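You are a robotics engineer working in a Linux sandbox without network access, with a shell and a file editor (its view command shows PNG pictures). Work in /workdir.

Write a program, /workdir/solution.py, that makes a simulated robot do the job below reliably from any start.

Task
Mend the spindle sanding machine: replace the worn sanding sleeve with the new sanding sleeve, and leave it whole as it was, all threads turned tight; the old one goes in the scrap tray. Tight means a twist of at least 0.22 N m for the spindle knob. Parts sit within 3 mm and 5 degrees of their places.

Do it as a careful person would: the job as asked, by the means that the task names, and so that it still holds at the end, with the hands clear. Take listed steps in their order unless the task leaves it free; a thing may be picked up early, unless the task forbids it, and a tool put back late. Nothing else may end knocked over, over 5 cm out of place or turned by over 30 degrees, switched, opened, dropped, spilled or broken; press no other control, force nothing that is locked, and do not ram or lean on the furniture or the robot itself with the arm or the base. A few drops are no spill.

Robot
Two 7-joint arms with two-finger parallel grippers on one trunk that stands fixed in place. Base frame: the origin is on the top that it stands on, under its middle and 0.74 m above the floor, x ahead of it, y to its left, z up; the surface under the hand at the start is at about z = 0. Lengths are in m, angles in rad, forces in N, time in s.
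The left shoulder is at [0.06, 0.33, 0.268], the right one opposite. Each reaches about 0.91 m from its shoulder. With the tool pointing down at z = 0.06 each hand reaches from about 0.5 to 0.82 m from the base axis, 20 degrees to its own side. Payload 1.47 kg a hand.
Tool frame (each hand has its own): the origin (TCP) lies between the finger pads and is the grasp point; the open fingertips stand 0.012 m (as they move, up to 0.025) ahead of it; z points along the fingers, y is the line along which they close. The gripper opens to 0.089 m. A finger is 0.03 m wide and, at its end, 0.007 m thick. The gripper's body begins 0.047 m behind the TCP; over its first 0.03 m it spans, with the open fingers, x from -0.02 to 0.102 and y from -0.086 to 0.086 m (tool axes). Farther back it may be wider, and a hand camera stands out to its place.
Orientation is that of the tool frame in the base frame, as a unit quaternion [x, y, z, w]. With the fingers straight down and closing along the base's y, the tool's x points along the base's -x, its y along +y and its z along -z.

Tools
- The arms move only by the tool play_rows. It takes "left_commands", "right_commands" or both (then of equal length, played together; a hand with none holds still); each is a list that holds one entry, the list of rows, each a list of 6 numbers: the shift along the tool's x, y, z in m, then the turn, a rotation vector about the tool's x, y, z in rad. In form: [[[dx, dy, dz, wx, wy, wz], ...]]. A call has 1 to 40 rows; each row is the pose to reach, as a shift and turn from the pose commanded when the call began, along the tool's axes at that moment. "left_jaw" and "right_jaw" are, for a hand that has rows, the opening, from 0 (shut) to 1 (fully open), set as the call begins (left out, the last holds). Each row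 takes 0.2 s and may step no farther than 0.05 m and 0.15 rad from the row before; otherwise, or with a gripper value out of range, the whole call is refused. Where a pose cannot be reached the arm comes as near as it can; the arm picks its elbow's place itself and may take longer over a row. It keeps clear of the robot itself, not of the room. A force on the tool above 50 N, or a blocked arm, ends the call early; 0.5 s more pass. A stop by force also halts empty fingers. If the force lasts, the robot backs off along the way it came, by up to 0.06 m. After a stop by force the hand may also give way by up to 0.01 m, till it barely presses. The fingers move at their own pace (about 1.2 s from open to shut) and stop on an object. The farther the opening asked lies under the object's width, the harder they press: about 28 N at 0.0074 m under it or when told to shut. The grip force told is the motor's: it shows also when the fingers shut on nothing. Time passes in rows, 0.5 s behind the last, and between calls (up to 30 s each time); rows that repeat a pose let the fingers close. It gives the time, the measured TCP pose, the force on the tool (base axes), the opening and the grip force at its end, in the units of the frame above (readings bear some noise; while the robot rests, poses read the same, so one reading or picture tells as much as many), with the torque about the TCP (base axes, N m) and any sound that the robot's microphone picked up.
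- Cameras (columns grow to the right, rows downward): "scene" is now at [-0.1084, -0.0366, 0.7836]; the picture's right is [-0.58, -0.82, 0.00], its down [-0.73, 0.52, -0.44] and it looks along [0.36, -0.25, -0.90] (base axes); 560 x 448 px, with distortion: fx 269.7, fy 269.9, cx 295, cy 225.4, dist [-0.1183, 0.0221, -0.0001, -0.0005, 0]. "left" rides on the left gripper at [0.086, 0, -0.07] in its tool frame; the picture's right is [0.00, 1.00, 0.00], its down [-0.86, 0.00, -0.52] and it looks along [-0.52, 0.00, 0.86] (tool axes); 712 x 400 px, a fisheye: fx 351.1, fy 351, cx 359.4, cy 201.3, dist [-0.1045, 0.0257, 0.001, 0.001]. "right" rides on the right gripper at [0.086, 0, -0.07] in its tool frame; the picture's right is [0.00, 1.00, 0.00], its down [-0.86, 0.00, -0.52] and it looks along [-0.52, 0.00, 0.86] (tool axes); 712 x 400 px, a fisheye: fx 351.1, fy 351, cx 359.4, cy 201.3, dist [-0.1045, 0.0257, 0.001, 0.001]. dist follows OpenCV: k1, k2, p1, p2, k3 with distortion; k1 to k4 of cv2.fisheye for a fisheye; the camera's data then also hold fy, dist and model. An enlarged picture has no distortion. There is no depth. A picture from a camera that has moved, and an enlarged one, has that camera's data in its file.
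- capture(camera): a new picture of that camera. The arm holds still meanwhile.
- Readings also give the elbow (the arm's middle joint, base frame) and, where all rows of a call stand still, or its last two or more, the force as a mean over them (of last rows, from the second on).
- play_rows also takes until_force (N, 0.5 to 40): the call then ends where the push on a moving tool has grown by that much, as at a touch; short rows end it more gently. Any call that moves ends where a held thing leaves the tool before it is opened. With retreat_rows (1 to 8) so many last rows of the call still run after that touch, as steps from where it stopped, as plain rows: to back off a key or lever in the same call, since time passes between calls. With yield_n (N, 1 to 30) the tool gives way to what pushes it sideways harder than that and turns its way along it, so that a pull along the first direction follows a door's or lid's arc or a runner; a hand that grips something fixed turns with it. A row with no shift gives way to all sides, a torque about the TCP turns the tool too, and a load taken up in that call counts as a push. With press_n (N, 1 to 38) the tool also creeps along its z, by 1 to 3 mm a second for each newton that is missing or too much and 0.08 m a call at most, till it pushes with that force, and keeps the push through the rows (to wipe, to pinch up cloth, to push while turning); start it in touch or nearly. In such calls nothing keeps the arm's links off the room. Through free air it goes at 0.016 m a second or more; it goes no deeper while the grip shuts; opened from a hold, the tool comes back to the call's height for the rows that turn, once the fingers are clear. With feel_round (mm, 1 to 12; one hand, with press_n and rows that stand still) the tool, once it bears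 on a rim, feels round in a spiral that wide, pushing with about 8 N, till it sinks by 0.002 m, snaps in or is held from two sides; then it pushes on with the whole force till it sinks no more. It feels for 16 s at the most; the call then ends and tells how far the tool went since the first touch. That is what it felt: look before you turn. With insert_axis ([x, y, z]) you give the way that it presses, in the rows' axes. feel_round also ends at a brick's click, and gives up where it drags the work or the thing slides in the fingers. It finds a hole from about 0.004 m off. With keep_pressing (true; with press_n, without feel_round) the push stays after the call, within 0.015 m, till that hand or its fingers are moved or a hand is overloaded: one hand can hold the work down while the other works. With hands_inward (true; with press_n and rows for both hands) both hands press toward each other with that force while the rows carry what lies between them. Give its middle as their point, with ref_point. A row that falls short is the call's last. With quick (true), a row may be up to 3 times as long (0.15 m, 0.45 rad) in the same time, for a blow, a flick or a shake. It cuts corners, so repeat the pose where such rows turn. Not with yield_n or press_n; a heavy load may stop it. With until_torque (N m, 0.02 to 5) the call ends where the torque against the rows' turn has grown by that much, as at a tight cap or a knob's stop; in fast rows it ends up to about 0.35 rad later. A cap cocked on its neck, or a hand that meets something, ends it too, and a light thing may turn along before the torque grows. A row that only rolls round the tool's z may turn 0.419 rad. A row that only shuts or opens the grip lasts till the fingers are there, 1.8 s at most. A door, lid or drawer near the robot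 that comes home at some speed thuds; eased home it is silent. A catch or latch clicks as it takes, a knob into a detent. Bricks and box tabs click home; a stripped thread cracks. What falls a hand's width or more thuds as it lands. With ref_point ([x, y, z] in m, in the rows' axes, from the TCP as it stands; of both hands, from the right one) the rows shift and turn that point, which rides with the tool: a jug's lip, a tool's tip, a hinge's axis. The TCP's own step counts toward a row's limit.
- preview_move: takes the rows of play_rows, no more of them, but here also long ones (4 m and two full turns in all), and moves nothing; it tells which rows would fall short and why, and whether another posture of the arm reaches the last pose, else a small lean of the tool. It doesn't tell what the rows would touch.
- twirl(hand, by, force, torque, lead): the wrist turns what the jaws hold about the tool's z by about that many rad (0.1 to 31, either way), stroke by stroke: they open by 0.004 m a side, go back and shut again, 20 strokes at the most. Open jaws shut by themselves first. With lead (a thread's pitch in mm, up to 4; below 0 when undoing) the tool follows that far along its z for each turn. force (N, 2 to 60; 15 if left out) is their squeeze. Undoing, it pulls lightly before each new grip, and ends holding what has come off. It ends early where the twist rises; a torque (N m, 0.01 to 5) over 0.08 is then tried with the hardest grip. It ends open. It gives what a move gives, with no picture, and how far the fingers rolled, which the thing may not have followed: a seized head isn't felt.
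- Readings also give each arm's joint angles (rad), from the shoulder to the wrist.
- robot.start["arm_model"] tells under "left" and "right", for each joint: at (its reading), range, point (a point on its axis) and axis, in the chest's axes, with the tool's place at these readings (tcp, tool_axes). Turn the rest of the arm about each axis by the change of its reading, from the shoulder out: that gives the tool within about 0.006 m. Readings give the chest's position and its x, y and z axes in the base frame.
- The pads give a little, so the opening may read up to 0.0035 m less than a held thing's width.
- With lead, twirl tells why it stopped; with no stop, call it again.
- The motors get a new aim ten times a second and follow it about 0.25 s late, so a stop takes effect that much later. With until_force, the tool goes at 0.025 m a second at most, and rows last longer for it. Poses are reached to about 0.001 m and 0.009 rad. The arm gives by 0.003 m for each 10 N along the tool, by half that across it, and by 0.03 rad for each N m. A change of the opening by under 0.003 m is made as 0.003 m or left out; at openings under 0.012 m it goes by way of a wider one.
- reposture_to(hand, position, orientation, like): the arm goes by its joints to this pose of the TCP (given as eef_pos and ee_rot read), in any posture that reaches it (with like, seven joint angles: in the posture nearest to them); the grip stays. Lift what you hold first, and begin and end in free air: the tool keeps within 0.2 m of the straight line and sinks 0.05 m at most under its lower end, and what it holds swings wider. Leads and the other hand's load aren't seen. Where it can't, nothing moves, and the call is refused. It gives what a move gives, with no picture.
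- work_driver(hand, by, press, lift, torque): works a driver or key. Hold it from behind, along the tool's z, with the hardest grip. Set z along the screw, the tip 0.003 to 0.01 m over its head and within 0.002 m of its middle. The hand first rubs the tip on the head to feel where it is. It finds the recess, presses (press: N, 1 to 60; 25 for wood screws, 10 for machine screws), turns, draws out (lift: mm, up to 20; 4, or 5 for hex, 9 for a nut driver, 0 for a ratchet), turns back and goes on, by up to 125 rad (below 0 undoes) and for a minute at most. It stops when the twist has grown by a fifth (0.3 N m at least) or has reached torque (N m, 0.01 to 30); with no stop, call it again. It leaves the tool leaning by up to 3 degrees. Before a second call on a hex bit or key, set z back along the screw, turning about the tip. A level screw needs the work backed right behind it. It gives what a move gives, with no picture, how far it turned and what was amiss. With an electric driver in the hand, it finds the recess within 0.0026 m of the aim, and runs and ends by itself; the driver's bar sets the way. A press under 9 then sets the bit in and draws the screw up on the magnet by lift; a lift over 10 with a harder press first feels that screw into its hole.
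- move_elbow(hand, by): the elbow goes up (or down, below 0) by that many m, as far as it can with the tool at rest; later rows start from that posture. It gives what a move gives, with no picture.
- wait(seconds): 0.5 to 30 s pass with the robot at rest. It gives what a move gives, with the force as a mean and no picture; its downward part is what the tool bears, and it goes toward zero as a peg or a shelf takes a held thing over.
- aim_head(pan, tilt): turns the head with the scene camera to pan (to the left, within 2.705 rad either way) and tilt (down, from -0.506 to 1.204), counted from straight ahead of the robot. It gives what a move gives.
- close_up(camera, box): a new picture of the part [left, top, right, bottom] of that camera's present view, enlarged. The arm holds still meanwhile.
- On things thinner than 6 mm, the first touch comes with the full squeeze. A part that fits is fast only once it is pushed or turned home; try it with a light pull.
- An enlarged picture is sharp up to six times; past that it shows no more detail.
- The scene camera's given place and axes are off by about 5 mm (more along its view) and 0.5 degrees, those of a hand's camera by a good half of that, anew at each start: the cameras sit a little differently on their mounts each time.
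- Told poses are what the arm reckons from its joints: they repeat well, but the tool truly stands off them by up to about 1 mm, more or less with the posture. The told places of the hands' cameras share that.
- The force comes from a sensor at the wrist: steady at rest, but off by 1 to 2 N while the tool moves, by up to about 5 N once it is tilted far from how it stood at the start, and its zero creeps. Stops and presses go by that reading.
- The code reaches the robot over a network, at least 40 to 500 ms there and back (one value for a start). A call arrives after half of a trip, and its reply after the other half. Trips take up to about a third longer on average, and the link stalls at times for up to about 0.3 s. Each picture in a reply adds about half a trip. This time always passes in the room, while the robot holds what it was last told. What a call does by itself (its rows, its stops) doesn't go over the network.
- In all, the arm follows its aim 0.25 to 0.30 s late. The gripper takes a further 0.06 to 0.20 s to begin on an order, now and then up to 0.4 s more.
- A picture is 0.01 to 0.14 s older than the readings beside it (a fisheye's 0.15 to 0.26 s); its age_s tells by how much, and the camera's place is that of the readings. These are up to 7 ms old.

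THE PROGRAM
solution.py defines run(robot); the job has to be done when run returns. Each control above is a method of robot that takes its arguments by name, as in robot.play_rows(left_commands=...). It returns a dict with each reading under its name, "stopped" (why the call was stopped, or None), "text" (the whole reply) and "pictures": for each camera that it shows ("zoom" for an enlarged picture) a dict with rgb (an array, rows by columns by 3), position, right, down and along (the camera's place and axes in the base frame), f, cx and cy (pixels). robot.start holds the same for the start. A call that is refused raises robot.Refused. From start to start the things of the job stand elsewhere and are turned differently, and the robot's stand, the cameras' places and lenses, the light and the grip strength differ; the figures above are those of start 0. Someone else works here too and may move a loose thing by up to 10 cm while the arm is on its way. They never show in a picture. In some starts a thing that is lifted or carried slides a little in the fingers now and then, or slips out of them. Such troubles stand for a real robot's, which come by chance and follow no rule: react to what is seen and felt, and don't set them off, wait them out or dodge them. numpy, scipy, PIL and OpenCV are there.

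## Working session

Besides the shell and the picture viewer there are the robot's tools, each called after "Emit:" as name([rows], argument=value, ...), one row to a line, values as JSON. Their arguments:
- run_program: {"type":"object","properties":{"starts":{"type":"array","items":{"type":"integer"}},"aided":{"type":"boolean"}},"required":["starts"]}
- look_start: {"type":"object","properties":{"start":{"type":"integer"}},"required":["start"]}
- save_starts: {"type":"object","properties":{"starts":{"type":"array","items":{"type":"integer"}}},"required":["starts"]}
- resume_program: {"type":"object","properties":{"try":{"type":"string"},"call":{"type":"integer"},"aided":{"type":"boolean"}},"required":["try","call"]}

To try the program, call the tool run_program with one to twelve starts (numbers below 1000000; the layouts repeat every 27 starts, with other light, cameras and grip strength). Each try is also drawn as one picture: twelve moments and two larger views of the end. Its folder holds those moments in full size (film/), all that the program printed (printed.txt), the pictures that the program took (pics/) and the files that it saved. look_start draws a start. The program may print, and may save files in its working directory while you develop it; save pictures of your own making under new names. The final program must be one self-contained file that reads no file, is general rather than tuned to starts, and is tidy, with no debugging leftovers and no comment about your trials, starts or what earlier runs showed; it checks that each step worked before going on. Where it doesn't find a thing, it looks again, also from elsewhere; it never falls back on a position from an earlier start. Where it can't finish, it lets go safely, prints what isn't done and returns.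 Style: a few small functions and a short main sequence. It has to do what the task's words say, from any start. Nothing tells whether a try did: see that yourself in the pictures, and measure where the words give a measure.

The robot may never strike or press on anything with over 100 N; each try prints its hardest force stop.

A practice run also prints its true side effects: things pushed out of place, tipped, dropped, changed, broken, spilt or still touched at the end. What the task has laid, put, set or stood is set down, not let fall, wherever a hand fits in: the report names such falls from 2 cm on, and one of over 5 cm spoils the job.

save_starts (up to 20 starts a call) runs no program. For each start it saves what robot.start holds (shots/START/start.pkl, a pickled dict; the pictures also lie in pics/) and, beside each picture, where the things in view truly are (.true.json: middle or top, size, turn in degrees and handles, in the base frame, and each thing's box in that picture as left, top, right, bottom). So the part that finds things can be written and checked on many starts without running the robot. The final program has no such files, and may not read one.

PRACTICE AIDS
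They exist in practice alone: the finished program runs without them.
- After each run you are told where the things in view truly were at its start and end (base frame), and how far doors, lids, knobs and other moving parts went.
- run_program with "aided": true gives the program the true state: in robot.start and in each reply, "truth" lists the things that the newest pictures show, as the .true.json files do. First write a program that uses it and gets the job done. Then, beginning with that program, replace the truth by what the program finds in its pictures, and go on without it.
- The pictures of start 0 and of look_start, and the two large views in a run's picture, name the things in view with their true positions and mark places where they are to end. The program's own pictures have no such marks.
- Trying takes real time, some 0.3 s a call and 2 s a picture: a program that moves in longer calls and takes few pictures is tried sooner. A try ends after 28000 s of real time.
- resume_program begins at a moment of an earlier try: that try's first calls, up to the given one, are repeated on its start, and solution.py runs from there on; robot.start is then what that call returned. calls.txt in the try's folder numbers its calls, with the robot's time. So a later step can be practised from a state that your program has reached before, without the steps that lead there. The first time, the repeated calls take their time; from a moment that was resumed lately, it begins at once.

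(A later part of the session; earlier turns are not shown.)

```bash
cd /workdir; ls; ls src dev; wc -l src/*; cat src/a_head.py src/b_parts.py src/c_vision.py
```

```text
dev
old
pics
runs
shots
solution.py
src
start0
dev:
base.py
build.sh
col.py
e1.py
e2.py
e3.py
e4.py
e5.py
e6.py
e7.py
e8.py
e9.py
fit0.py
io_.py
lib.py
m.py
p.sh
s0.png
s1.png
s2.png
sheet.py
sub.py
summ.py
t1.py
t10.py
t11.py
t12.py
t13.py
t14.py
t15.py
t16.py
t17.py
t18.py
t19.py
t2.py
t3.py
t4.py
t5.py
t6.py
t6b.py
t7.py
t8.py
t9.py
tail.py
v.png
x1.py
x2.py
x3.py
x4.py
x4.sh
x4b.py

src:
a_head.py
b_parts.py
c_vision.py
d_arm.py
e_find.py
f_handle.py
g_knob.py
h_main.py
   61 src/a_head.py
   82 src/b_parts.py
  174 src/c_vision.py
  120 src/d_arm.py
   93 src/e_find.py
  100 src/f_handle.py
   72 src/g_knob.py
   41 src/h_main.py
  743 total
"""Replace the worn sleeve of a spindle sander, with the right hand and its camera."""
from collections import namedtuple

import cv2
import numpy as np
from scipy.optimize import least_squares
from scipy.spatial.transform import Rotation as Rot

SHOULDER = np.array([0.06, -0.33])
TABLE_Z, TRAY_Z, STUD_Z, DRUM_Z = 0.068, 0.004, 0.169, 0.143
TRAVEL_Z, CARRY_Z = 0.30, 0.26
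PITCH, LOBE = 0.0015, np.pi / 3
TIGHT = 0.34
SEEN = 0.3
KG = 3
LENS = np.array([0.0, -0.037, -0.1042])
UP = np.array([0.0, 0.0, 1.0])
LEVEL = Rot.identity()

Pose = namedtuple("Pose", "at turn")


class Trouble(Exception):
    """A step did not work."""


def spin(angle):
    return Rot.from_rotvec(angle * UP)


def down(yaw):
    """The tool pointing down, with its camera toward yaw."""
    return spin(yaw) * Rot.from_rotvec([np.pi, 0, 0])


def heading(turn):
    return np.arctan2(*turn.apply([1, 0, 0])[1::-1])


def bearing(at):
    return np.arctan2(*(at[:2] - SHOULDER)[::-1])


def wrap(angle, period=2 * np.pi):
    return (angle + period / 2) % period - period / 2


def gap(one, other):
    """The level distance between places."""
    return np.linalg.norm(one[..., :2] - other[..., :2], axis=-1)


def above(at, z):
    return np.array([at[0], at[1], z])


def grid(centre, half, step):
    ticks = np.arange(-round(half / step), round(half / step) + 1) * step
    return np.stack(np.meshgrid(ticks, ticks, [0.0], indexing="ij"), -1).reshape(-1, 3) + centre


# ---------------------------------------------------------------- the parts
# An edge is a row of samples: point, tangent, the normals of the two faces that meet there,
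# and whether it is sharp (seen whenever a face is) or round (seen only as a silhouette).

ANGLES = np.arange(60) * np.pi / 30
CIRCLE = np.c_[np.cos(ANGLES), np.sin(ANGLES), np.zeros(60)]


def rim(radius, z, end, sharp=True, hole=False):
    """The edge round one end (+1 top, -1 bottom) of a body or of its hole; radius may vary with ANGLES."""
    points = CIRCLE * np.reshape(radius, (-1, 1)) + z * UP
    tangents = np.roll(points, -1, 0) - np.roll(points, 1, 0)
    tangents /= np.linalg.norm(tangents, axis=1, keepdims=True)
    face = np.tile(end * UP, (60, 1))
    return np.stack([points, tangents, face, face if hole else np.cross(tangents, UP), face * 0 + sharp], 1)


def flank(radius, z):
    """Samples of the lines along a cylinder, two of which bound it in any view."""
    return np.stack([CIRCLE * radius + z * UP, CIRCLE * 0 + UP, np.roll(CIRCLE, 1, 0), np.roll(CIRCLE, -1, 0),
                     CIRCLE * 0], 1)[::2]


def skin(*rings):
    """Points where a part's colour is looked for, from (radius, z) pairs."""
    return np.vstack([CIRCLE[::10] * radius + z * UP for radius, z in rings])


# rests are the (tilt, height of the middle) in which a part can lie, upright first; seat is the height of its middle
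# on the machine, grip that of the TCP over its middle; blocks are (radius, z) discs that hide its edges.
Part = namedtuple("Part", "name colour edges skin width rests seat grip corners blocks", defaults=(0, 0, 0, ()))
STAR = 0.0189 + 0.0016 * np.cos(6 * ANGLES)
DISC = Part("machine", "purple", rim(0.0438, 0, 1), skin((0.032, 0), (0.039, 0)), 0.088, [(0, TABLE_Z)], TABLE_Z,
            blocks=[(0.025, z) for z in np.arange(0.02, 0.12, 0.015)])
TRAY = Part("tray", "yellow", rim(0.065 / np.sum(CIRCLE ** 10, 1) ** 0.1, 0.015, 1), skin((0.035, 0), (0.055, 0.01)),
            0.13, [(0, 0.015)], corners=4)
NEW = Part("new sleeve", "red",
           np.vstack([rim(r, end * 0.0375, end, r < 0.02, r < 0.02) for r in (0.022, 0.0198) for end in (1, -1)]
                     + [flank(0.022, z) for z in np.linspace(-0.034, 0.034, 15)]),
           skin((0.016, -0.028), (0.016, -0.014), (0.016, 0.0)), 0.044, [(0, 0.0375), (np.pi / 2, 0.0215)], 0.1055, 0.0375)
WORN = NEW._replace(name="worn sleeve", colour="tan")
WASHER = Part("washer", "steel",
              np.vstack([edge for end in (1, -1) for edge in (rim(0.0239, end * 0.0045, end),
                                                              rim(0.0055, end * 0.0045, end, hole=True)[::3])]),
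              skin((0.011, 0.0045), (0.018, 0.0045)), 0.048, [(0, 0.0045), (np.pi / 2, 0.024)], 0.1483, 0.021)
KNOB = Part("knob", "black",
            np.vstack([rim(STAR, 0.0107, 1, False), rim(STAR, -0.0007, -1, False), rim(0.0125, -0.0127, -1, False),
                       rim(0.0075, -0.013, -1, hole=True)[::3]]),
            skin((0.009, -0.0015), (0.012, -0.0015)), 0.037, [(0, 0.013), (1.06, 0.017), (np.pi / 2, 0.018), (np.pi, 0.013)],
            0.166, 0.017, 6, [(0.019, 0.0), (0.0125, -0.0124)])


def half(part):
    """Half the height of an upright part."""
    return part.rests[0][1]


def unblocked(part, points, eye):
    """For which points the line of sight misses the part's blocks; all in the part's frame."""
    clear = np.ones(np.broadcast_shapes(points.shape, eye.shape)[:-1], bool)
    for radius, z in part.blocks:
        share = (z - points[..., 2]) / (eye[..., 2] - points[..., 2] + 1e-9)
        crossing = points[..., :2] + share[..., None] * (eye - points)[..., :2]
        clear &= (np.abs(z - points[..., 2]) < 0.011) | (np.linalg.norm(crossing, axis=-1) > radius)
    return clear


def showing(part, eye):
    """Which edge samples show from an eye (or from many) given in the part's frame."""
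    points, _, first, second, sharp = part.edges.transpose(1, 0, 2)
    first, second = (eye @ normal.T > np.sum(points * normal, 1) for normal in (first, second))
    return np.where(sharp[:, 0] > 0, first | second, first ^ second) & unblocked(part, points, eye[..., None, :])


def turns(part, tilt=0.0):
    """The turns in which a part looks different at one tilt."""
    if np.sin(tilt) > 0.1:
        return [Rot.from_euler("zyz", [LOBE / 2, tilt, yaw]) for yaw in ANGLES[:60 if part.corners else 30:3]]
    yaws = ANGLES[::10] / part.corners if part.corners else [0.0]
    return [Rot.from_euler("yz", [tilt, yaw]) for yaw in yaws]


# ---------------------------------------------------------------- seeing

class View:
    """A picture of the hand's fisheye camera; mount is that camera's error (shift, pitch, roll)."""

    def __init__(self, picture, tool, mount):
        self.picture, self.tool, self.mount = picture, tool, mount
        rgb = cv2.GaussianBlur(picture["rgb"].astype(np.float32), (0, 0), 0.8)
        hue, sat, val = cv2.cvtColor(rgb, cv2.COLOR_RGB2HSV).transpose(2, 0, 1)
        greenness, warmth = rgb @ np.float32([-0.5, 1, -0.5]), rgb[..., 0] - rgb[..., 2]
        green = (hue > 80) & (hue < 185) & (greenness > 2.5 + 0.06 * val)
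        self.smooth = np.dstack([rgb, KG * greenness])
        self.colours = {
            "green": green,
            "purple": (hue > 245) & (hue < 330) & (sat > 0.13),
            "red": ((hue < 20) | (hue > 350)) & (sat > 0.45),
            "yellow": (hue > 34) & (hue < 62) & (sat > 0.5) & (val > 50),
            "tan": (hue > 10) & (hue < 80) & (sat < 0.6) | (sat < 0.1) & (val > 110),
            "steel": (sat < 0.25) & (val > 70) & ~green,
            "black": (val < 110) & (np.abs(greenness) < 2.5 + 0.04 * val) & (warmth < 3 + 0.12 * val),
        }

    def camera(self):
        axes = np.column_stack([self.picture[key] for key in ("right", "down", "along")])
        tilt = Rot.from_rotvec([self.mount[3], 0.856 * self.mount[4], 0.516 * self.mount[4]])
        return self.tool.at + axes @ (LENS + self.mount[:3]), axes @ tilt.as_matrix()

    def project(self, points):
        eye, axes = self.camera()
        local = (points - eye) @ axes
        off = np.linalg.norm(local[..., :2], axis=-1) + 1e-12
        bend = np.arctan2(off, local[..., 2])
        bend = bend * np.polyval([*self.picture["dist"][::-1], 1], bend ** 2)
        focal = [self.picture["f"], self.picture["fy"]]
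        return local[..., :2] * (bend / off)[..., None] * focal + [self.picture["cx"], self.picture["cy"]]

    def has(self, colour, points):
        return sample(self.colours[colour].astype(np.float32), self.project(points)) > 0.5

    def rgb_at(self, pixels):
        return sample(self.smooth, pixels, cv2.BORDER_REPLICATE)

    def contrast(self, pixels, way):
        return np.linalg.norm(self.rgb_at(pixels + way) - self.rgb_at(pixels - way), axis=-1)

    def across(self, points, tangents):
        """Pixels of edge points, the directions across the edge there, and pixels per metre."""
        pixels = self.project(points)
        along = self.project(points + 1e-4 * tangents) - pixels
        normals = along[..., ::-1] * [1, -1] / (np.linalg.norm(along, axis=-1, keepdims=True) + 1e-12)
        return pixels, normals, self.picture["f"] / np.linalg.norm(points - self.camera()[0], axis=-1)


def sample(image, pixels, border=cv2.BORDER_CONSTANT):
    """The image's values at any array of pixels."""
    flat = pixels.reshape(-1, 2).astype(np.float32)
    block = np.resize(flat, (len(flat) // 1000 + 1, 1000, 2))
    values = cv2.remap(image, block, None, cv2.INTER_LINEAR, borderMode=border)
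    return values.reshape(-1, *image.shape[2:])[:len(flat)].reshape(pixels.shape[:-1] + image.shape[2:])


def scores(view, part, places, turn, slack):
    """How well the part, at each of the places, explains the picture's edges and colours (0 to 1)."""
    eyes = turn.inv().apply(view.camera()[0] - places)
    which, edge = np.nonzero(showing(part, eyes))
    pixels, normals, scale = view.across(places[which] + turn.apply(part.edges[edge, 0]), turn.apply(part.edges[edge, 1]))
    reach = np.maximum(slack * scale, 1.2)[:, None]
    step, drift = (view.contrast(pixels, reach * way) for way in (normals, normals[:, ::-1] * [1, -1]))
    sharpness = np.maximum(step - drift, 0) / (step + 3 + 0.06 * view.rgb_at(pixels)[:, 1])
    outline = np.bincount(which, sharpness, len(places)) / np.maximum(np.bincount(which, minlength=len(places)), 1)
    clear = unblocked(part, part.skin, eyes[:, None])
    coloured = view.has(part.colour, places[:, None] + turn.apply(part.skin))
    return outline * np.sum(clear & coloured, 1) / np.maximum(np.sum(clear, 1), 1)


def snap(view, part, pose, reach):
    """The part's showing edge points, each with the nearest strong edge of the picture across it."""
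    edges = part.edges[showing(part, pose.turn.inv().apply(view.camera()[0] - pose.at))]
    pixels, normals, scale = view.across(pose.at + pose.turn.apply(edges[:, 0]), pose.turn.apply(edges[:, 1]))
    steps = np.linspace(-1, 1, 41)
    line = pixels[:, None] + (normals * np.maximum(reach * scale, 2.0)[:, None])[:, None] * steps[:, None]
    contrast = view.contrast(line, 0.7 * normals[:, None])
    best = np.argmax(contrast * np.exp(-0.7 * steps ** 2), 1)
    every = np.arange(len(best))
    weight = contrast[every, best] / (contrast[every, best] + 6)
    return edges[:, 0], line[every, best], normals * (weight / scale)[:, None]


def adjust(scene, spread, found=None):
    """The numbers, each within about its spread, with which scene(numbers) best fits the pictures' edges.

    scene gives a list of (view, part, pose); found are edges already matched to it."""
    basis = np.diag(spread)[:, np.flatnonzero(spread)]

    def misses(shares, noise):
        gaps = np.concatenate([np.sum((view.project(pose.at + pose.turn.apply(points)) - pixels) * normals, 1) / noise
                               for (view, _, pose), (points, pixels, normals) in zip(scene(basis @ shares), found)])
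        return np.r_[gaps / (1 + gaps ** 2) ** 0.3, 0.5 * shares]

    shares = np.zeros(basis.shape[1])
    for reach in (0.002, 0.001, 0.0006):
        found = found or [snap(*item, reach) for item in scene(basis @ shares)]
        shares, found = least_squares(misses, shares, args=(reach / 3,), max_nfev=15).x, None
    return basis @ shares


def refine(views, part, pose, spread, axes=LEVEL):
    """The score and the pose fitted to the pictures; spread is how far it may shift along and turn about the axes."""
    def moved(by):
        return Pose(pose.at + axes.apply(by[:3]), Rot.from_rotvec(axes.apply(by[3:])) * pose.turn)

    fitted = moved(adjust(lambda by: [(view, part, moved(by)) for view in views], spread))
    return np.mean([scores(view, part, fitted.at[None], fitted.turn, 0.0006) for view in views]), fitted


def best_of(views, part, places, choices, slack):
    """The best pose of all places with all choices of turn."""
    table = [sum(scores(view, part, places, turn, slack) for view in views) for turn in choices]
    turn, place = divmod(int(np.argmax(table)), len(places))
    return Pose(places[place], choices[turn])


def measure(view, part, at):
    """The score and exact pose of an upright part that stands near a place."""
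    pose = best_of([view], part, grid(at, 0.012, 0.0015), turns(part), 0.001)
    return refine([view], part, pose, [0.003, 0.003, 0, 0, 0, 0.03 * part.corners])


def on_spindle(view, part, foot):
    """The score and exact pose of a part anywhere along the spindle."""
    places = above(foot, part.seat) + np.arange(-0.002, STUD_Z + half(part) - part.seat, 0.001)[:, None] * UP
    pose = best_of([view], part, places, turns(part), 0.001)
    return refine([view], part, pose, [0.0001, 0.0001, 0.003, 0, 0, 0.03 * part.corners])


def in_hand(view, part, width):
    """The score and pose of a held part, which the pads squeeze and hide, and which may have slid or tipped."""
    edges, tool = part.edges.copy(), view.tool
    edges[:, 0, 1] *= min(1.0, (width + 0.0012) / part.width)
    part = part._replace(edges=edges[(np.abs(edges[:, 0, 1]) < 0.36 * part.width) | (edges[:, 0, 2] < -0.02)])
    places = tool.at + tool.turn.apply((part.grip + np.arange(-0.009, 0.022, 0.001))[:, None] * UP)
    tips = [tool.turn * Rot.from_euler("xy", [np.pi, tip]) for tip in np.radians(np.arange(-20, 21, 5))]
    return refine([view], part, best_of([view], part, places, tips, 0.001), [0.0005, 0.0003, 0.003, 0, 0.03, 0], tool.turn)


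def coloured(views, part, places, turn):
    """Those of the places at which all the pictures show some of the part's colour."""
    for view in views:
        places = places[np.mean(view.has(part.colour, places[:, None] + turn.apply(part.skin)), 1) > 0.4]
    return places


def search(view, part, places):
    """Where a thing may lie on the given places, as rows of score and middle."""
    rows = [np.empty((0, 4))]
    for tilt, height in part.rests:
        middles = coloured([view], part, places + height * UP, turns(part, tilt)[0])
        rows += [np.c_[scores(view, part, middles, turn, 0.003), middles] for turn in turns(part, tilt)[::2] if len(middles)]
    return np.vstack(rows)


def examine(views, part, near):
    """The score and exact pose of a thing that lies near a place, in any way and on anything."""
    fits = [(0.0, None)]
    levels = (0.0, 0.01, 0.02, TABLE_Z) if part.grip else (0.0,)
    for tilt, height in part.rests:
        places = np.vstack([grid(above(near, level + height), 0.036, 0.003) for level in levels])
        places = coloured(views, part, places, turns(part, tilt)[0])
        if len(places):
            pose = best_of(views, part, places, turns(part, tilt), 0.002)
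            fits.append(refine(views, part, pose, [0.003, 0.003, 0.003 * bool(part.grip), 0, 0, 0.1]))
    return max(fits, key=lambda fit: fit[0])
```

```bash
cd /workdir; cat src/d_arm.py src/e_find.py src/f_handle.py src/g_knob.py src/h_main.py
```

```text
# ---------------------------------------------------------------- the arm

def between(start, goal, share):
    swing = (goal.turn * start.turn.inv()).as_rotvec()
    return Pose(start.at + share * (goal.at - start.at), Rot.from_rotvec(share * swing) * start.turn)


def straight(start, goal, step=0.04):
    """The poses of a straight move, with a rest at its end."""
    count = max(np.linalg.norm(goal.at - start.at) / step, (goal.turn * start.turn.inv()).magnitude() / 0.13)
    return [between(start, goal, share) for share in np.linspace(0, 1, int(min(count, 38)) + 2)[1:]] + [goal]


def rows_of(start, path):
    back = start.turn.inv()
    return [np.r_[back.apply(pose.at - start.at), (back * pose.turn).as_rotvec()].tolist() for pose in path]


def squeeze(part):
    """The opening asked for to hold a part; the new sleeve stays round enough only in a light grip."""
    return 0.038 if part is NEW else 0.0


class Arm:
    """The right arm: its readings, moves and camera, and what it has seen and holds."""

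    def __init__(self, robot):
        self.robot, self.state = robot, dict(robot.start)
        self.aim, self.mount = self.pose(), np.zeros(5)
        self.views, self.known, self.held = [], {}, None

    def call(self, name, **options):
        try:
            reply = getattr(self.robot, name)(**options)
        except self.robot.Refused as refusal:
            raise Trouble(f"{name} was refused: {refusal}")
        self.state.update(reply)
        return reply

    def pose(self, hand="right"):
        return Pose(np.array(self.state[hand + "_eef_pos"]), Rot.from_quat(self.state[hand + "_ee_rot"]))

    @property
    def width(self):
        return self.state["right_gripper_width"]

    def play(self, rows, **options):
        """Plays rows and tells whether they were cut short; raises if what was held is gone."""
        reply = self.call("play_rows", right_commands=[rows], **options)
        at, turn = self.aim
        self.aim = Pose(at + turn.apply(rows[-1][:3]), turn * Rot.from_rotvec(rows[-1][3:]))
        miss = np.linalg.norm(self.pose().at - self.aim.at)
        if reply["stopped"] or "press_n" in options or miss > 0.005:
            self.aim = self.pose()
        elif miss < 0.0015:
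            self.aim = between(self.aim, self.pose(), 0.2)
        if self.held and self.width < max(self.held.width - 0.008, squeeze(self.held) + 0.001):
            part, self.held = self.held, None
            self.known[part.name] = self.aim.at
            raise Trouble(f"the {part.name} slipped out of the fingers")
        return bool(reply["stopped"])

    def move(self, at, turn=None, step=0.04, **options):
        """A straight move; tells whether it was cut short."""
        path = straight(self.aim, Pose(at, self.aim.turn if turn is None else turn), step)
        return self.play(rows_of(self.aim, path), **options)

    def go(self, at, turn=None, **options):
        """A straight move that has to arrive."""
        if self.move(at, turn, **options) or np.linalg.norm(self.pose().at - at) > 0.01:
            raise Trouble("the hand did not get through to its place")

    def rise(self):
        """Straight up to the height at which the hand clears the things on the bench."""
        at, clear = self.aim.at, CARRY_Z if self.held else TRAVEL_Z
        if at[2] < clear - 0.005:
            self.go(above(at, clear))
        return clear

    def travel(self, at):
        """Up, and round the shoulder to above a place, with the camera facing outward."""
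        goal = np.array([bearing(at), gap(at, SHOULDER), max(self.rise(), at[2]), 0.0])
        for _ in range(3):
            here, turn = self.aim
            start = np.array([bearing(here), gap(here, SHOULDER), here[2], wrap(heading(turn) - bearing(here))])
            change = goal - start
            count = int(max(np.linalg.norm(change[:3] * [max(start[1], goal[1]), 1, 1]) / 0.04,
                            abs(change[0] + change[3]) / 0.13)) + 1
            path = [Pose(np.r_[SHOULDER + radius * np.array([np.cos(angle), np.sin(angle)]), z], down(angle + roll))
                    for angle, radius, z, roll in np.linspace(start, goal, count + 1)[1:23]]
            if self.play(rows_of(self.aim, path + path[-1:])):
                raise Trouble("the hand was stopped on its way")
            if count <= len(path):
                return

    def roll(self, angle, step=0.4, **options):
        """Turns the hand about its own axis, anticlockwise from above; tells whether that was cut short."""
        count = int(abs(angle) / step) + 1
        return self.play([[0, 0, 0, 0, 0, -angle * (row + 1) / count] for row in range(count)], **options)

    def reaches(self, poses):
        return "fall short" not in self.call("preview_move", right_commands=[rows_of(self.aim, poses)])["text"]

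    def release(self, opening=1.0):
        self.held = None
        self.play([[0] * 6], right_jaw=opening)

    def grip(self, part):
        self.play([[0] * 6], right_jaw=squeeze(part) / 0.089)
        if not -0.005 < self.width - part.width < 0.006:
            self.release()
            raise Trouble(f"the fingers missed the {part.name}")
        self.held = part

    def look(self):
        picture = self.call("capture", camera="right")["pictures"]["right"]
        self.views.append(View(picture, self.pose(), self.mount))
        return self.views[-1]


# ---------------------------------------------------------------- finding things

LOOKOUTS = [np.r_[SHOULDER + radius * np.array([np.cos(angle), np.sin(angle)]), 0.38]
            for angle, radius in ((0.25, 0.28), (1.0, 0.4), (-0.7, 0.28), (0.3, 0.42), (1.3, 0.3))]


def find(arm, part):
    """The pose of a thing, seen from right above it; looks where it was last, then from elsewhere."""
    for lookout in [arm.known[part.name]] * (part.name in arm.known) + LOOKOUTS:
        for _ in range(3):
            arm.travel(lookout)
            score, pose = search(arm.look(), part)
            if score < SEEN:
                break
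            if gap(pose.at, lookout) < 0.025:
                score, pose = measure(arm.views[-1], part, pose.at)
                arm.known[part.name] = pose.at
                return pose
            lookout = pose.at
    raise Trouble(f"the {part.name} is nowhere to be seen")


def expect(part, score, pose):
    if score < SEEN:
        raise Trouble(f"the {part.name} is not where it should be")
    return pose


def green(views, places):
    """Which places on the bench showed bare in any of the views."""
    return np.any([view.has("green", places) for view in views], 0)


def roomy_turn(arm, at, yaws):
    """Of the yaws, the tool's turn that reaches a place with the barest bench under the hand's body."""
    body = grid([0.045, 0.0, 0.0], 0.095, 0.019)

    def cost(yaw):
        return 0.1 * abs(yaw - bearing(at)) - np.mean(green(arm.views, above(at, 0.0) + spin(yaw).apply(body)))

    for yaw in sorted(yaws, key=cost):
        if arm.reaches([Pose(above(at, z), down(yaw)) for z in (arm.pose().at[2], at[2] + 0.06, at[2])]):
            return down(yaw)
    raise Trouble("the hand cannot get at that place")


def free_spot(arm):
    """Goes above a bare spot of the bench near by, with room for the hand."""
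    spots = BENCH[np.abs(gap(BENCH, SHOULDER) - 0.38) < 0.14][::7]
    near, far = (np.vstack([CIRCLE[::3] * radius for radius in radii]) for radii in ((0.01, 0.03, 0.05, 0.065), (0.08, 0.1)))
    merit = 2 * np.mean(green(arm.views, spots[:, None] + far), 1) - gap(spots, arm.aim.at)
    for name, at in arm.known.items():
        merit -= (name != arm.held.name) * (gap(spots, at) < 0.1)
    views = arm.views
    for _ in range(5):
        spot = spots[np.argmax(merit + 8 * np.mean(green(views, spots[:, None] + near), 1))]
        arm.travel(spot)
        views = [arm.look()]
        if np.mean(green(views, spot + near)) > 0.95:
            return spot
    raise Trouble("no bare spot is left on the bench")


def calibrate(arm):
    """Finds the camera's mounting error from views of the spindle with the hand turned three ways."""
    foot = find(arm, DISC).at
    views = arm.views[-1:]
    for roll in (-np.pi / 2, 0.0, np.pi / 2):
        arm.move(above(foot, 0.205), down(bearing(foot) + roll))
        views.append(arm.look())
    turn = expect(KNOB, *measure(views[0], KNOB, above(foot, KNOB.seat))).turn

    def scene(numbers):
        arm.mount[:] = numbers[:5]
        return [(view, part, Pose(above(foot[:2] + numbers[5:7], part.seat), spin(numbers[7]) * turn))
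                for view in views for part in (DISC, KNOB)]

    found = [snap(view, part, Pose(measure(view, part, pose.at)[1].at, turn), 0.002)
             for view, part, pose in scene(np.zeros(8))]
    fitted = scene(adjust(scene, [0.003, 0.003, 0.005, 0.005, 0.005, 0.01, 0.01, 0.1], found))
    if np.median([scores(view, part, pose.at[None], pose.turn, 0.0006) for view, part, pose in fitted]) < SEEN:
        arm.mount[:] = 0.0
        raise Trouble("the views of the spindle do not agree")


def inspect(arm, part):
    """Looks at a part on the spindle from close by; gives its pose."""
    foot = find(arm, DISC).at
    arm.go(above(foot, 0.22))
    view = arm.look()
    return expect(part, *on_spindle(view, part, expect(DISC, *measure(view, DISC, foot)).at))


# ---------------------------------------------------------------- handling parts

def opening(part):
    return (part.width + 0.022) / 0.089


def flats(pose, near):
    """The tool's yaw, nearest to a given one, at which the pads lie on two of the knob's lobes each."""
    return near + wrap(heading(pose.turn) - near, LOBE)


def close_on(arm, part, at, turn):
    """Comes down over an upright part and grips it."""
    arm.go(above(at, arm.pose().at[2]), turn, right_jaw=opening(part))
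    arm.go(at + part.grip * UP, turn, step=0.005, until_force=8)
    arm.grip(part)


def take_off(arm, part):
    """Lifts a loose part off the spindle."""
    pose = inspect(arm, part)
    close_on(arm, part, pose.at, down(flats(pose, bearing(pose.at)) if part is KNOB else bearing(pose.at)))
    draw_off(arm, part)


def draw_off(arm, part):
    arm.go(above(arm.pose().at, STUD_Z + 0.008 + part.height / 2 + part.grip), step=0.005, until_force=20)


def pick_up(arm, part):
    """Finds a part on the bench and grips it."""
    pose = find(arm, part)
    yaws = bearing(pose.at) + LOBE * np.arange(-1.5, 2, 0.5)
    turn = roomy_turn(arm, pose.at + part.grip * UP, np.unique(flats(pose, yaws).round(3)) if part is KNOB else yaws)
    arm.go(above(pose.at, arm.pose().at[2]), turn)
    arm.go(pose.at + (part.grip + 0.065) * UP, turn, right_jaw=opening(part))
    pose = expect(part, *measure(arm.look(), part, pose.at))
    close_on(arm, part, pose.at, down(flats(pose, heading(turn))) if part is KNOB else turn)


def hold(arm, view):
    """A function that gives the tool's pose for the held part to stand upright with its middle at a place."""
    tool = arm.pose()
    pose = expect(arm.held, *in_hand(view, arm.held, arm.width))
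    tip = np.cross(pose.turn.apply(UP), UP)
    level = Rot.from_rotvec(tip * (np.linalg.norm(tip) > 0.03))
    return lambda at: Pose(at + level.apply(tool.at - pose.at), level * tool.turn)


def set_down(arm, at):
    """Stands the held part on a level place, lets go and makes sure that it stands there."""
    part = arm.held
    at = at + part.height / 2 * UP
    turn = roomy_turn(arm, at + part.grip * UP, bearing(at) + LOBE * np.arange(-1.5, 2, 0.5))
    arm.go(above(at, arm.pose().at[2]), turn)
    arm.go(at + (part.grip + 0.08) * UP, turn)
    tool_for = hold(arm, arm.look())
    arm.go(*tool_for(at + 0.012 * UP), step=0.005, until_force=8)
    if not arm.move(*tool_for(at - 0.012 * UP), step=0.002, until_force=3):
        raise Trouble(f"the {part.name} touched nothing")
    arm.release(opening(part))
    arm.known[part.name] = at
    arm.go(arm.pose().at + 0.07 * UP, step=0.02)
    arm.known[part.name] = expect(part, *measure(arm.look(), part, at)).at


def park(arm, part):
    set_down(arm, free_spot(arm))


def scrap(arm, part):
    set_down(arm, above(find(arm, TRAY).at, TRAY_Z))


def lower_onto_spindle(arm, entry_z, home_z, push, roll=0.0):
    """Slides the held part down the spindle; entry_z and home_z are heights of its middle."""
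    part, foot = arm.held, find(arm, DISC).at
    arm.go(above(foot, STUD_Z + 0.02 + part.height / 2 + part.grip), down(bearing(foot) + roll))
    view = arm.look()
    foot, tool_for = expect(DISC, *measure(view, DISC, foot)).at, hold(arm, view)
    home = tool_for(above(foot, home_z))
    arm.go(*tool_for(above(foot, entry_z + 0.004)), step=0.005, until_force=8)
    beyond = tool_for(above(foot, home_z - 0.006))
    arm.move(*beyond, step=0.002, until_force=push)
    if arm.pose().at[2] > home.at[2] + 0.003:
        arm.play([[0] * 6], press_n=8, feel_round=4)
        arm.move(above(arm.aim.at, beyond.at[2]), step=0.002, until_force=push)
    if abs(arm.pose().at[2] - home.at[2]) > 0.003:
        raise Trouble(f"the {part.name} did not go home")


def fit(arm, part):
    """Puts the held sleeve or washer on the spindle and makes sure that it sits."""
    top, push = (DRUM_Z, 10) if part is NEW else (STUD_Z, 5)
    lower_onto_spindle(arm, top + part.height / 2, part.seat, push)
    arm.release(opening(part))
    if abs(inspect(arm, part).at[2] - part.seat) > 0.002:
        raise Trouble(f"the {part.name} does not sit right")


# ---------------------------------------------------------------- the knob

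def regrip(arm, at, roll):
    """Takes a new hold of the knob, with the hand turned about roll from facing outward."""
    arm.release(0.56)
    tool = arm.pose()
    yaw = flats(tool, bearing(at) + roll)
    arm.roll(yaw - bearing(at) - wrap(heading(tool.turn) - bearing(at)))
    arm.go(at, down(yaw))
    arm.grip(KNOB)


def threaded(arm):
    """Whether the held knob resists a light pull."""
    start = arm.pose().at[2]
    arm.play([[0, 0, -0.0035, 0, 0, 0]] * 2)
    risen = arm.pose().at[2] - start
    arm.play([[0, 0, 0.0035, 0, 0, 0]])
    return risen < 0.0022


def unscrew(arm, part):
    """Undoes the knob by half turns and lifts it off."""
    pose = inspect(arm, KNOB)
    close_on(arm, KNOB, pose.at, down(flats(pose, bearing(pose.at) - np.pi / 2)))
    at = pose.at + KNOB.grip * UP
    for _ in range(20):
        arm.roll(np.pi)
        at = at + PITCH / 2 * UP
        if at[2] > KNOB.seat + KNOB.grip + 0.006 and not threaded(arm):
            return draw_off(arm, KNOB)
        regrip(arm, at, -np.pi / 2)
    raise Trouble("the knob does not come off")


def twist(arm):
    return np.mean([arm.call("wait", seconds=0.5)["right_torque"][2] for _ in range(6)])


def tighten(arm, at):
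    """Turns the knob on by small steps; tells whether it became tight."""
    regrip(arm, at, 0.5)
    arm.roll(-0.2, step=0.07)
    for _ in range(10):
        if twist(arm) > TIGHT:
            return True
        arm.roll(-0.07)
    return False


def screw_on(arm, part):
    """Sets the held knob on the stud and turns it down tight."""
    lower_onto_spindle(arm, STUD_Z + KNOB.height / 2, KNOB.seat + 0.009, 4, np.pi / 2)
    at, caught = arm.pose().at, False
    for _ in range(24):
        start = heading(arm.pose().turn)
        if caught:
            stopped = arm.roll(-np.pi, step=0.3, until_torque=0.15)
        else:
            stopped = arm.roll(-np.pi, step=0.15, until_torque=0.15, press_n=4)
            caught = threaded(arm)
        turned = np.pi / 2 + wrap(start - heading(arm.pose().turn) - np.pi / 2)
        at = above(at, max(at[2] - caught * PITCH * turned / (2 * np.pi), KNOB.seat + KNOB.grip))
        if stopped and tighten(arm, at):
            arm.release(opening(KNOB))
            if abs(inspect(arm, KNOB).at[2] - KNOB.seat) > 0.002:
                raise Trouble("the knob is tight but not down on the washer")
            return
        regrip(arm, at, np.pi / 2)
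    raise Trouble("the knob does not become tight")


# ---------------------------------------------------------------- the job

def make_ready(arm):
    """Clears the left arm away, finds the things of the job and calibrates the camera."""
    left = arm.pose("left")
    arm.call("play_rows", left_commands=[rows_of(left, straight(left, Pose(np.array([0.24, 0.25, 0.64]), down(np.pi))))])
    arm.move(above(arm.pose().at, 0.4), right_jaw=1.0)
    arm.call("reposture_to", hand="right", position=LOOKOUTS[0].tolist(),
             orientation=down(bearing(LOOKOUTS[0])).as_quat().tolist(), like=[0.25, -0.6, 0, 2.1, 0, 1.6, 0])
    arm.aim = arm.pose()
    view = arm.look()
    for part in (NEW, TRAY, DISC):
        score, pose = search(view, part)
        arm.known[part.name] = (pose if score > SEEN else find(arm, part)).at
    calibrate(arm)


def shift(arm, part, take, put):
    """Takes a part and puts it where it belongs."""
    take(arm, part)
    put(arm, part)


def run(robot):
    arm = Arm(robot)
    steps = [("taking the knob off", KNOB, unscrew, park),
             ("taking the washer off", WASHER, take_off, park),
             ("putting the worn sleeve in the tray", WORN, take_off, scrap),
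             ("fitting the new sleeve", NEW, pick_up, fit),
             ("fitting the washer", WASHER, pick_up, fit),
             ("tightening the knob", KNOB, pick_up, screw_on)]
    try:
        make_ready(arm)
        while steps:
            shift(arm, *steps[0][1:])
            steps.pop(0)
        arm.rise()
        print("The new sleeve is fitted, the knob is tight and the worn sleeve is in the tray.")
    except Trouble as trouble:
        print(f"Stopped: {trouble}. Not done: {', '.join(step[0] for step in steps)}.")
        arm.look()
```

```bash
cd /workdir; cat dev/tail.py dev/build.sh dev/lib.py dev/p.sh dev/t17.py dev/x4.py dev/x4.sh
```

```text
# ======== dev logging
import time as _time
np.set_printoptions(precision=4, suppress=True, linewidth=200)
_arm = [None]
def _truth():
    T = _arm[0].state.get('truth') or []
    arm = _arm[0]; held = ''
    for t in T:
        if arm.held and arm.held.name.split()[0] in t['name']:
            p = arm.pose(); held = f"HELD {(p.turn.inv().apply(t['centre'] - p.at) * 1e3 - [0, 0, arm.held.grip * 1e3]).round(1)}/{t['tilt']} "
    return held + ' '.join(f"{t['name'][:4]}{t['centre']}/{t['tilt']}" for t in T if any(k in t['name'] for k in ('knob', 'washer', 'sanding sleeve')))
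_call = Arm.call
_n = [0]
def _logged(self, name, **o):
    _arm[0] = self
    r = _call(self, name, **o); _n[0] += 1
    if 'right_eef_pos' in r:
        known = ('t:', 'left_', 'right_', 'chest', 'head', 'left joints allow', 'right joints allow')
        extra = [l[:150] for l in r['text'].split('\n') if not l.startswith(known) and l != r['stopped']]
        p = self.pose(); opts = {k: (round(v, 2) if isinstance(v, float) else v) for k, v in o.items() if 'commands' not in k and k not in ('like', 'orientation', 'position')}
        rows = len(o.get('right_commands', [[]])[0])
        print(f"  #{_n[0]} {name[:4]}{rows} {opts or ''} t={r.get('t')} p={p.at} yaw={heading(p.turn):.3f} z={p.turn.apply(UP)[:2].round(3)} F={r.get('right_force')} T={r['right_torque'][2]} w={self.width} g={r.get('right_finger_force')} {'STOP ' + r['stopped'][:130] if r['stopped'] else ''} {extra or ''}")
    elif name == 'preview_move':
        print(f"  #{_n[0]} preview {r['text'][:160]}")
    else:
        print(f"  #{_n[0]} {name} {_truth() if name == 'capture' else ''}")
    return r
Arm.call = _logged
def _wrap(name):
    f = globals()[name]
    def g(view, part, *a, **k):
        t = _time.process_time(); r = f(view, part, *a, **k); s, p = r[:2]
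        extra = ''
        if name == 'in_hand':
            tool = view.tool; extra = f" rel={tool.turn.inv().apply(p.at - tool.at) * 1e3 - [0, 0, part.grip * 1e3]} tip={np.degrees(tool.turn.inv().apply(p.turn.apply(UP))[:2])}"
        print(f" * {name} {part.name} {s:.2f}", '' if p is None else f"{p.at} rv={np.degrees(p.turn.as_rotvec()).round(1)}", extra, f"({_time.process_time() - t:.1f}s)")
        return r
    globals()[name] = g
for _f in ('search', 'measure', 'on_spindle', 'in_hand'): _wrap(_f)
def _step(name):
    f = globals()[name]
    def g(*a, **k):
        print(f"== {name} {' '.join(x.name for x in a if isinstance(x, Part))} t={_arm[0].state.get('t') if _arm[0] else 0}")
        r = f(*a, **k)
        if name in ('twist', 'threaded'): print('   ->', r)
        if name == 'calibrate': print('   mount', _arm[0].mount * 1e3)
        return r
    globals()[name] = g
for _f in ('calibrate', 'unscrew', 'park', 'take_off', 'scrap', 'pick_up', 'fit', 'screw_on', 'tighten', 'twist', 'threaded'): _step(_f)

import json as _json
_looks = []
_look = Arm.look
def _look2(self):
    v = _look(self)
    _looks.append(dict(n=_n[0], at=v.tool.at.tolist(), q=v.tool.turn.as_quat().tolist(), mount=self.mount.tolist(), width=self.width, held=self.held and self.held.name, truth=self.state.get('truth')))
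    _json.dump(_looks, open('looks.json', 'w'))
    return v
Arm.look = _look2
#!/bin/bash
cd /workdir
if [ "$1" = final ]; then cat src/*.py > solution.py; else cat src/*.py dev/tail.py $@ > solution.py; fi
python3 -c "import ast;ast.parse(open('solution.py').read())" && wc -l solution.py
import sys,time,glob; sys.path.insert(0,'/workdir/dev')
from io_ import load,save,truth
exec(''.join(open(f).read() for f in sorted(glob.glob('/workdir/src/*.py'))))
np.set_printoptions(precision=4,suppress=True,linewidth=200)
def draw(view,items,scale=1):
    im=cv2.resize(view.picture['rgb'],None,fx=scale,fy=scale,interpolation=cv2.INTER_CUBIC)
    for part,pose in items:
        if pose is None: continue
        e=part.edges[showing(part,pose.turn.inv().apply(view.camera()[0]-pose.at))]
        for u in view.project(pose.at+pose.turn.apply(e[:,0])): cv2.circle(im,tuple(((u+.5)*scale-.5).round().astype(int).tolist()),1,(0,255,255),-1)
    return im
import json
PARTS={p.name:p for p in (DISC,TRAY,NEW,WORN,WASHER,KNOB)}
def looks(run):
    d=glob.glob(f'/workdir/runs/{run}*')[0]; L=json.load(open(glob.glob(d+'/**/looks.json',recursive=True)[0]))
    F=[f for f in sorted(glob.glob(d+'/pics/*_right.png'),key=lambda f:int(f.split('/')[-1].split('_')[0]))][-len(L):]
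    for l,f in zip(L,F): l['file']=f
    D={}
    for l in L:
        n=l['n']
        while n in D: n+=.01
        D[n]=l
    return D
def view_of(l,mount=None): return View(load(l['file']),Pose(np.array(l['at']),Rot.from_quat(l['q'])),np.array(l['mount']) if mount is None else mount)
#!/bin/bash
# p.sh run from to : compact print
sed -n "${2:-1},${3:-9999}p" /workdir/runs/$1*/printed.txt | sed -E "s/ +/ /g; s/0\.([0-9])/.\1/g; s/\{'right_jaw': ([0-9.]+)\}/J\1/; s/\{'until_force': ([0-9.]+)\}/UF\1/; s/stopped in row ([0-9]+) \(right hand\): /r\1 /; s/the force on the tool changed.*/force/; s/ g=[0-9.]+//" | cut -c1-${W:-200}
exec(open('dev/lib.py').read())
KEY={'knob':KNOB,'washer':WASHER,'new':NEW,'worn':WORN}
def T(l,k): return ([t for t in l['truth'] if k in t['name']] or [None])[0]
KG=float(sys.argv[1]); print('KG',KG)
for run in ('032','033','034','035'):
    L=list(looks(run).values())
    for a,b in zip(L,L[1:]):
        if a['held'] or abs(a['at'][2]-.27)>.004 or abs(b['at'][2]-.27)>.004 or b['held']: continue
        V=[view_of(a),view_of(b)]; out=[]
        for k,part in KEY.items():
            t=T(a,k); here=t and gap(np.array(t['centre']),np.array(a['at']))<.005
            t0=time.time(); s,p=examine(V,part,np.array(a['at'])+[.01,-.01,0]); dt=time.time()-t0
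            if here: out.insert(0,f"{k} {s:.2f} err {((p.at-t['centre'])*1e3).round(1)} tilt {np.degrees(np.arccos(np.clip(p.turn.apply(UP)[2],-1,1))):.0f}/{t['tilt']} {dt:.1f}s;")
            else: out.append(f"{k} {s:.2f} {dt:.0f}s")
        if out[0].startswith('knob'): print(run,' '.join(out))
        else: print('   ',out[0][:11],[o for o in out if 'knob' in o][0][:9],end='' if out[0][:3]!='new' else '\n')


MOUNTS = {}
def run(robot):
    Arm.call = _call
    for f in ('search', 'measure', 'on_spindle', 'in_hand'): globals()[f] = globals()[f].__closure__[0].cell_contents
    arm = Arm(robot); _arm[0] = arm; arm.call('wait', seconds=0.5); arm.aim = arm.pose(); rng = np.random.default_rng(SEED)
    arm.mount[:] = np.array(MOUNT) / 1e3; arm.held = KNOB
    def T(k): return ([t for t in arm.state['truth'] if k in t['name']] or [None])[0]
    def look(): _n[0] += 1; return arm.look()
    foot = arm.pose().at; arm.known['machine'] = foot
    for at in LOOKOUTS[:3]: arm.travel(at); look()
    arm.travel(LOOKOUTS[0]); look(); arm.known['new sleeve'] = np.array(T('new')['centre'])
    def drop():
        angle = rng.choice([rng.uniform(0.3, 1.25), rng.uniform(-0.7, 0.3)], p=[0.75, 0.25]); r = rng.uniform(0.25, 0.42) if angle > 0.7 else rng.uniform(0.22, 0.32)
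        at = np.r_[SHOULDER + r * np.array([np.cos(angle), np.sin(angle)]), 0.26]
        arm.travel(at); arm.go(at); name = arm.held.name; arm.held = None
        v = rng.uniform(0.01, 0.04) * rng.choice([-1, 1]); w = rng.uniform(-0.06, 0.06)
        arm.play([[0, v * k, 0, 0, w * k, 0] for k in range(1, 5)], right_jaw=1.0); arm.call('wait', seconds=2)
        arm.go(above(arm.aim.at, 0.3), down(angle)); look(); t = T(name.split()[0])
        print('drop', name, at[:2].round(3), t and (t['centre'], t['tilt']))
        if t and gap(np.array(t['centre']), SHOULDER) < 0.65:
            c = np.array(t['centre']); arm.travel(c)
            for roll in (-0.8, 0.8): arm.move(above(c, 0.27), down(bearing(c) + roll)); look()
    global print
    try:
        drop()
        for part in (WASHER, WORN): _take_off(arm, part); drop()
        _pick_up(arm, NEW); drop()
    except Trouble as e: print(e)
    for at in LOOKOUTS[:3]: arm.travel(at); look()
_take_off, _pick_up = (f.__closure__[0].cell_contents for f in (take_off, pick_up))
#!/bin/bash
cd /workdir; M=$(grep "   mount" runs/024_start$1/printed.txt | sed -E 's/.*\[ *//; s/ *\]//; s/ +/,/g'); echo "SEED=$2; MOUNT=[$M]" > dev/x4b.py; dev/build.sh dev/x4.py dev/x4b.py
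```

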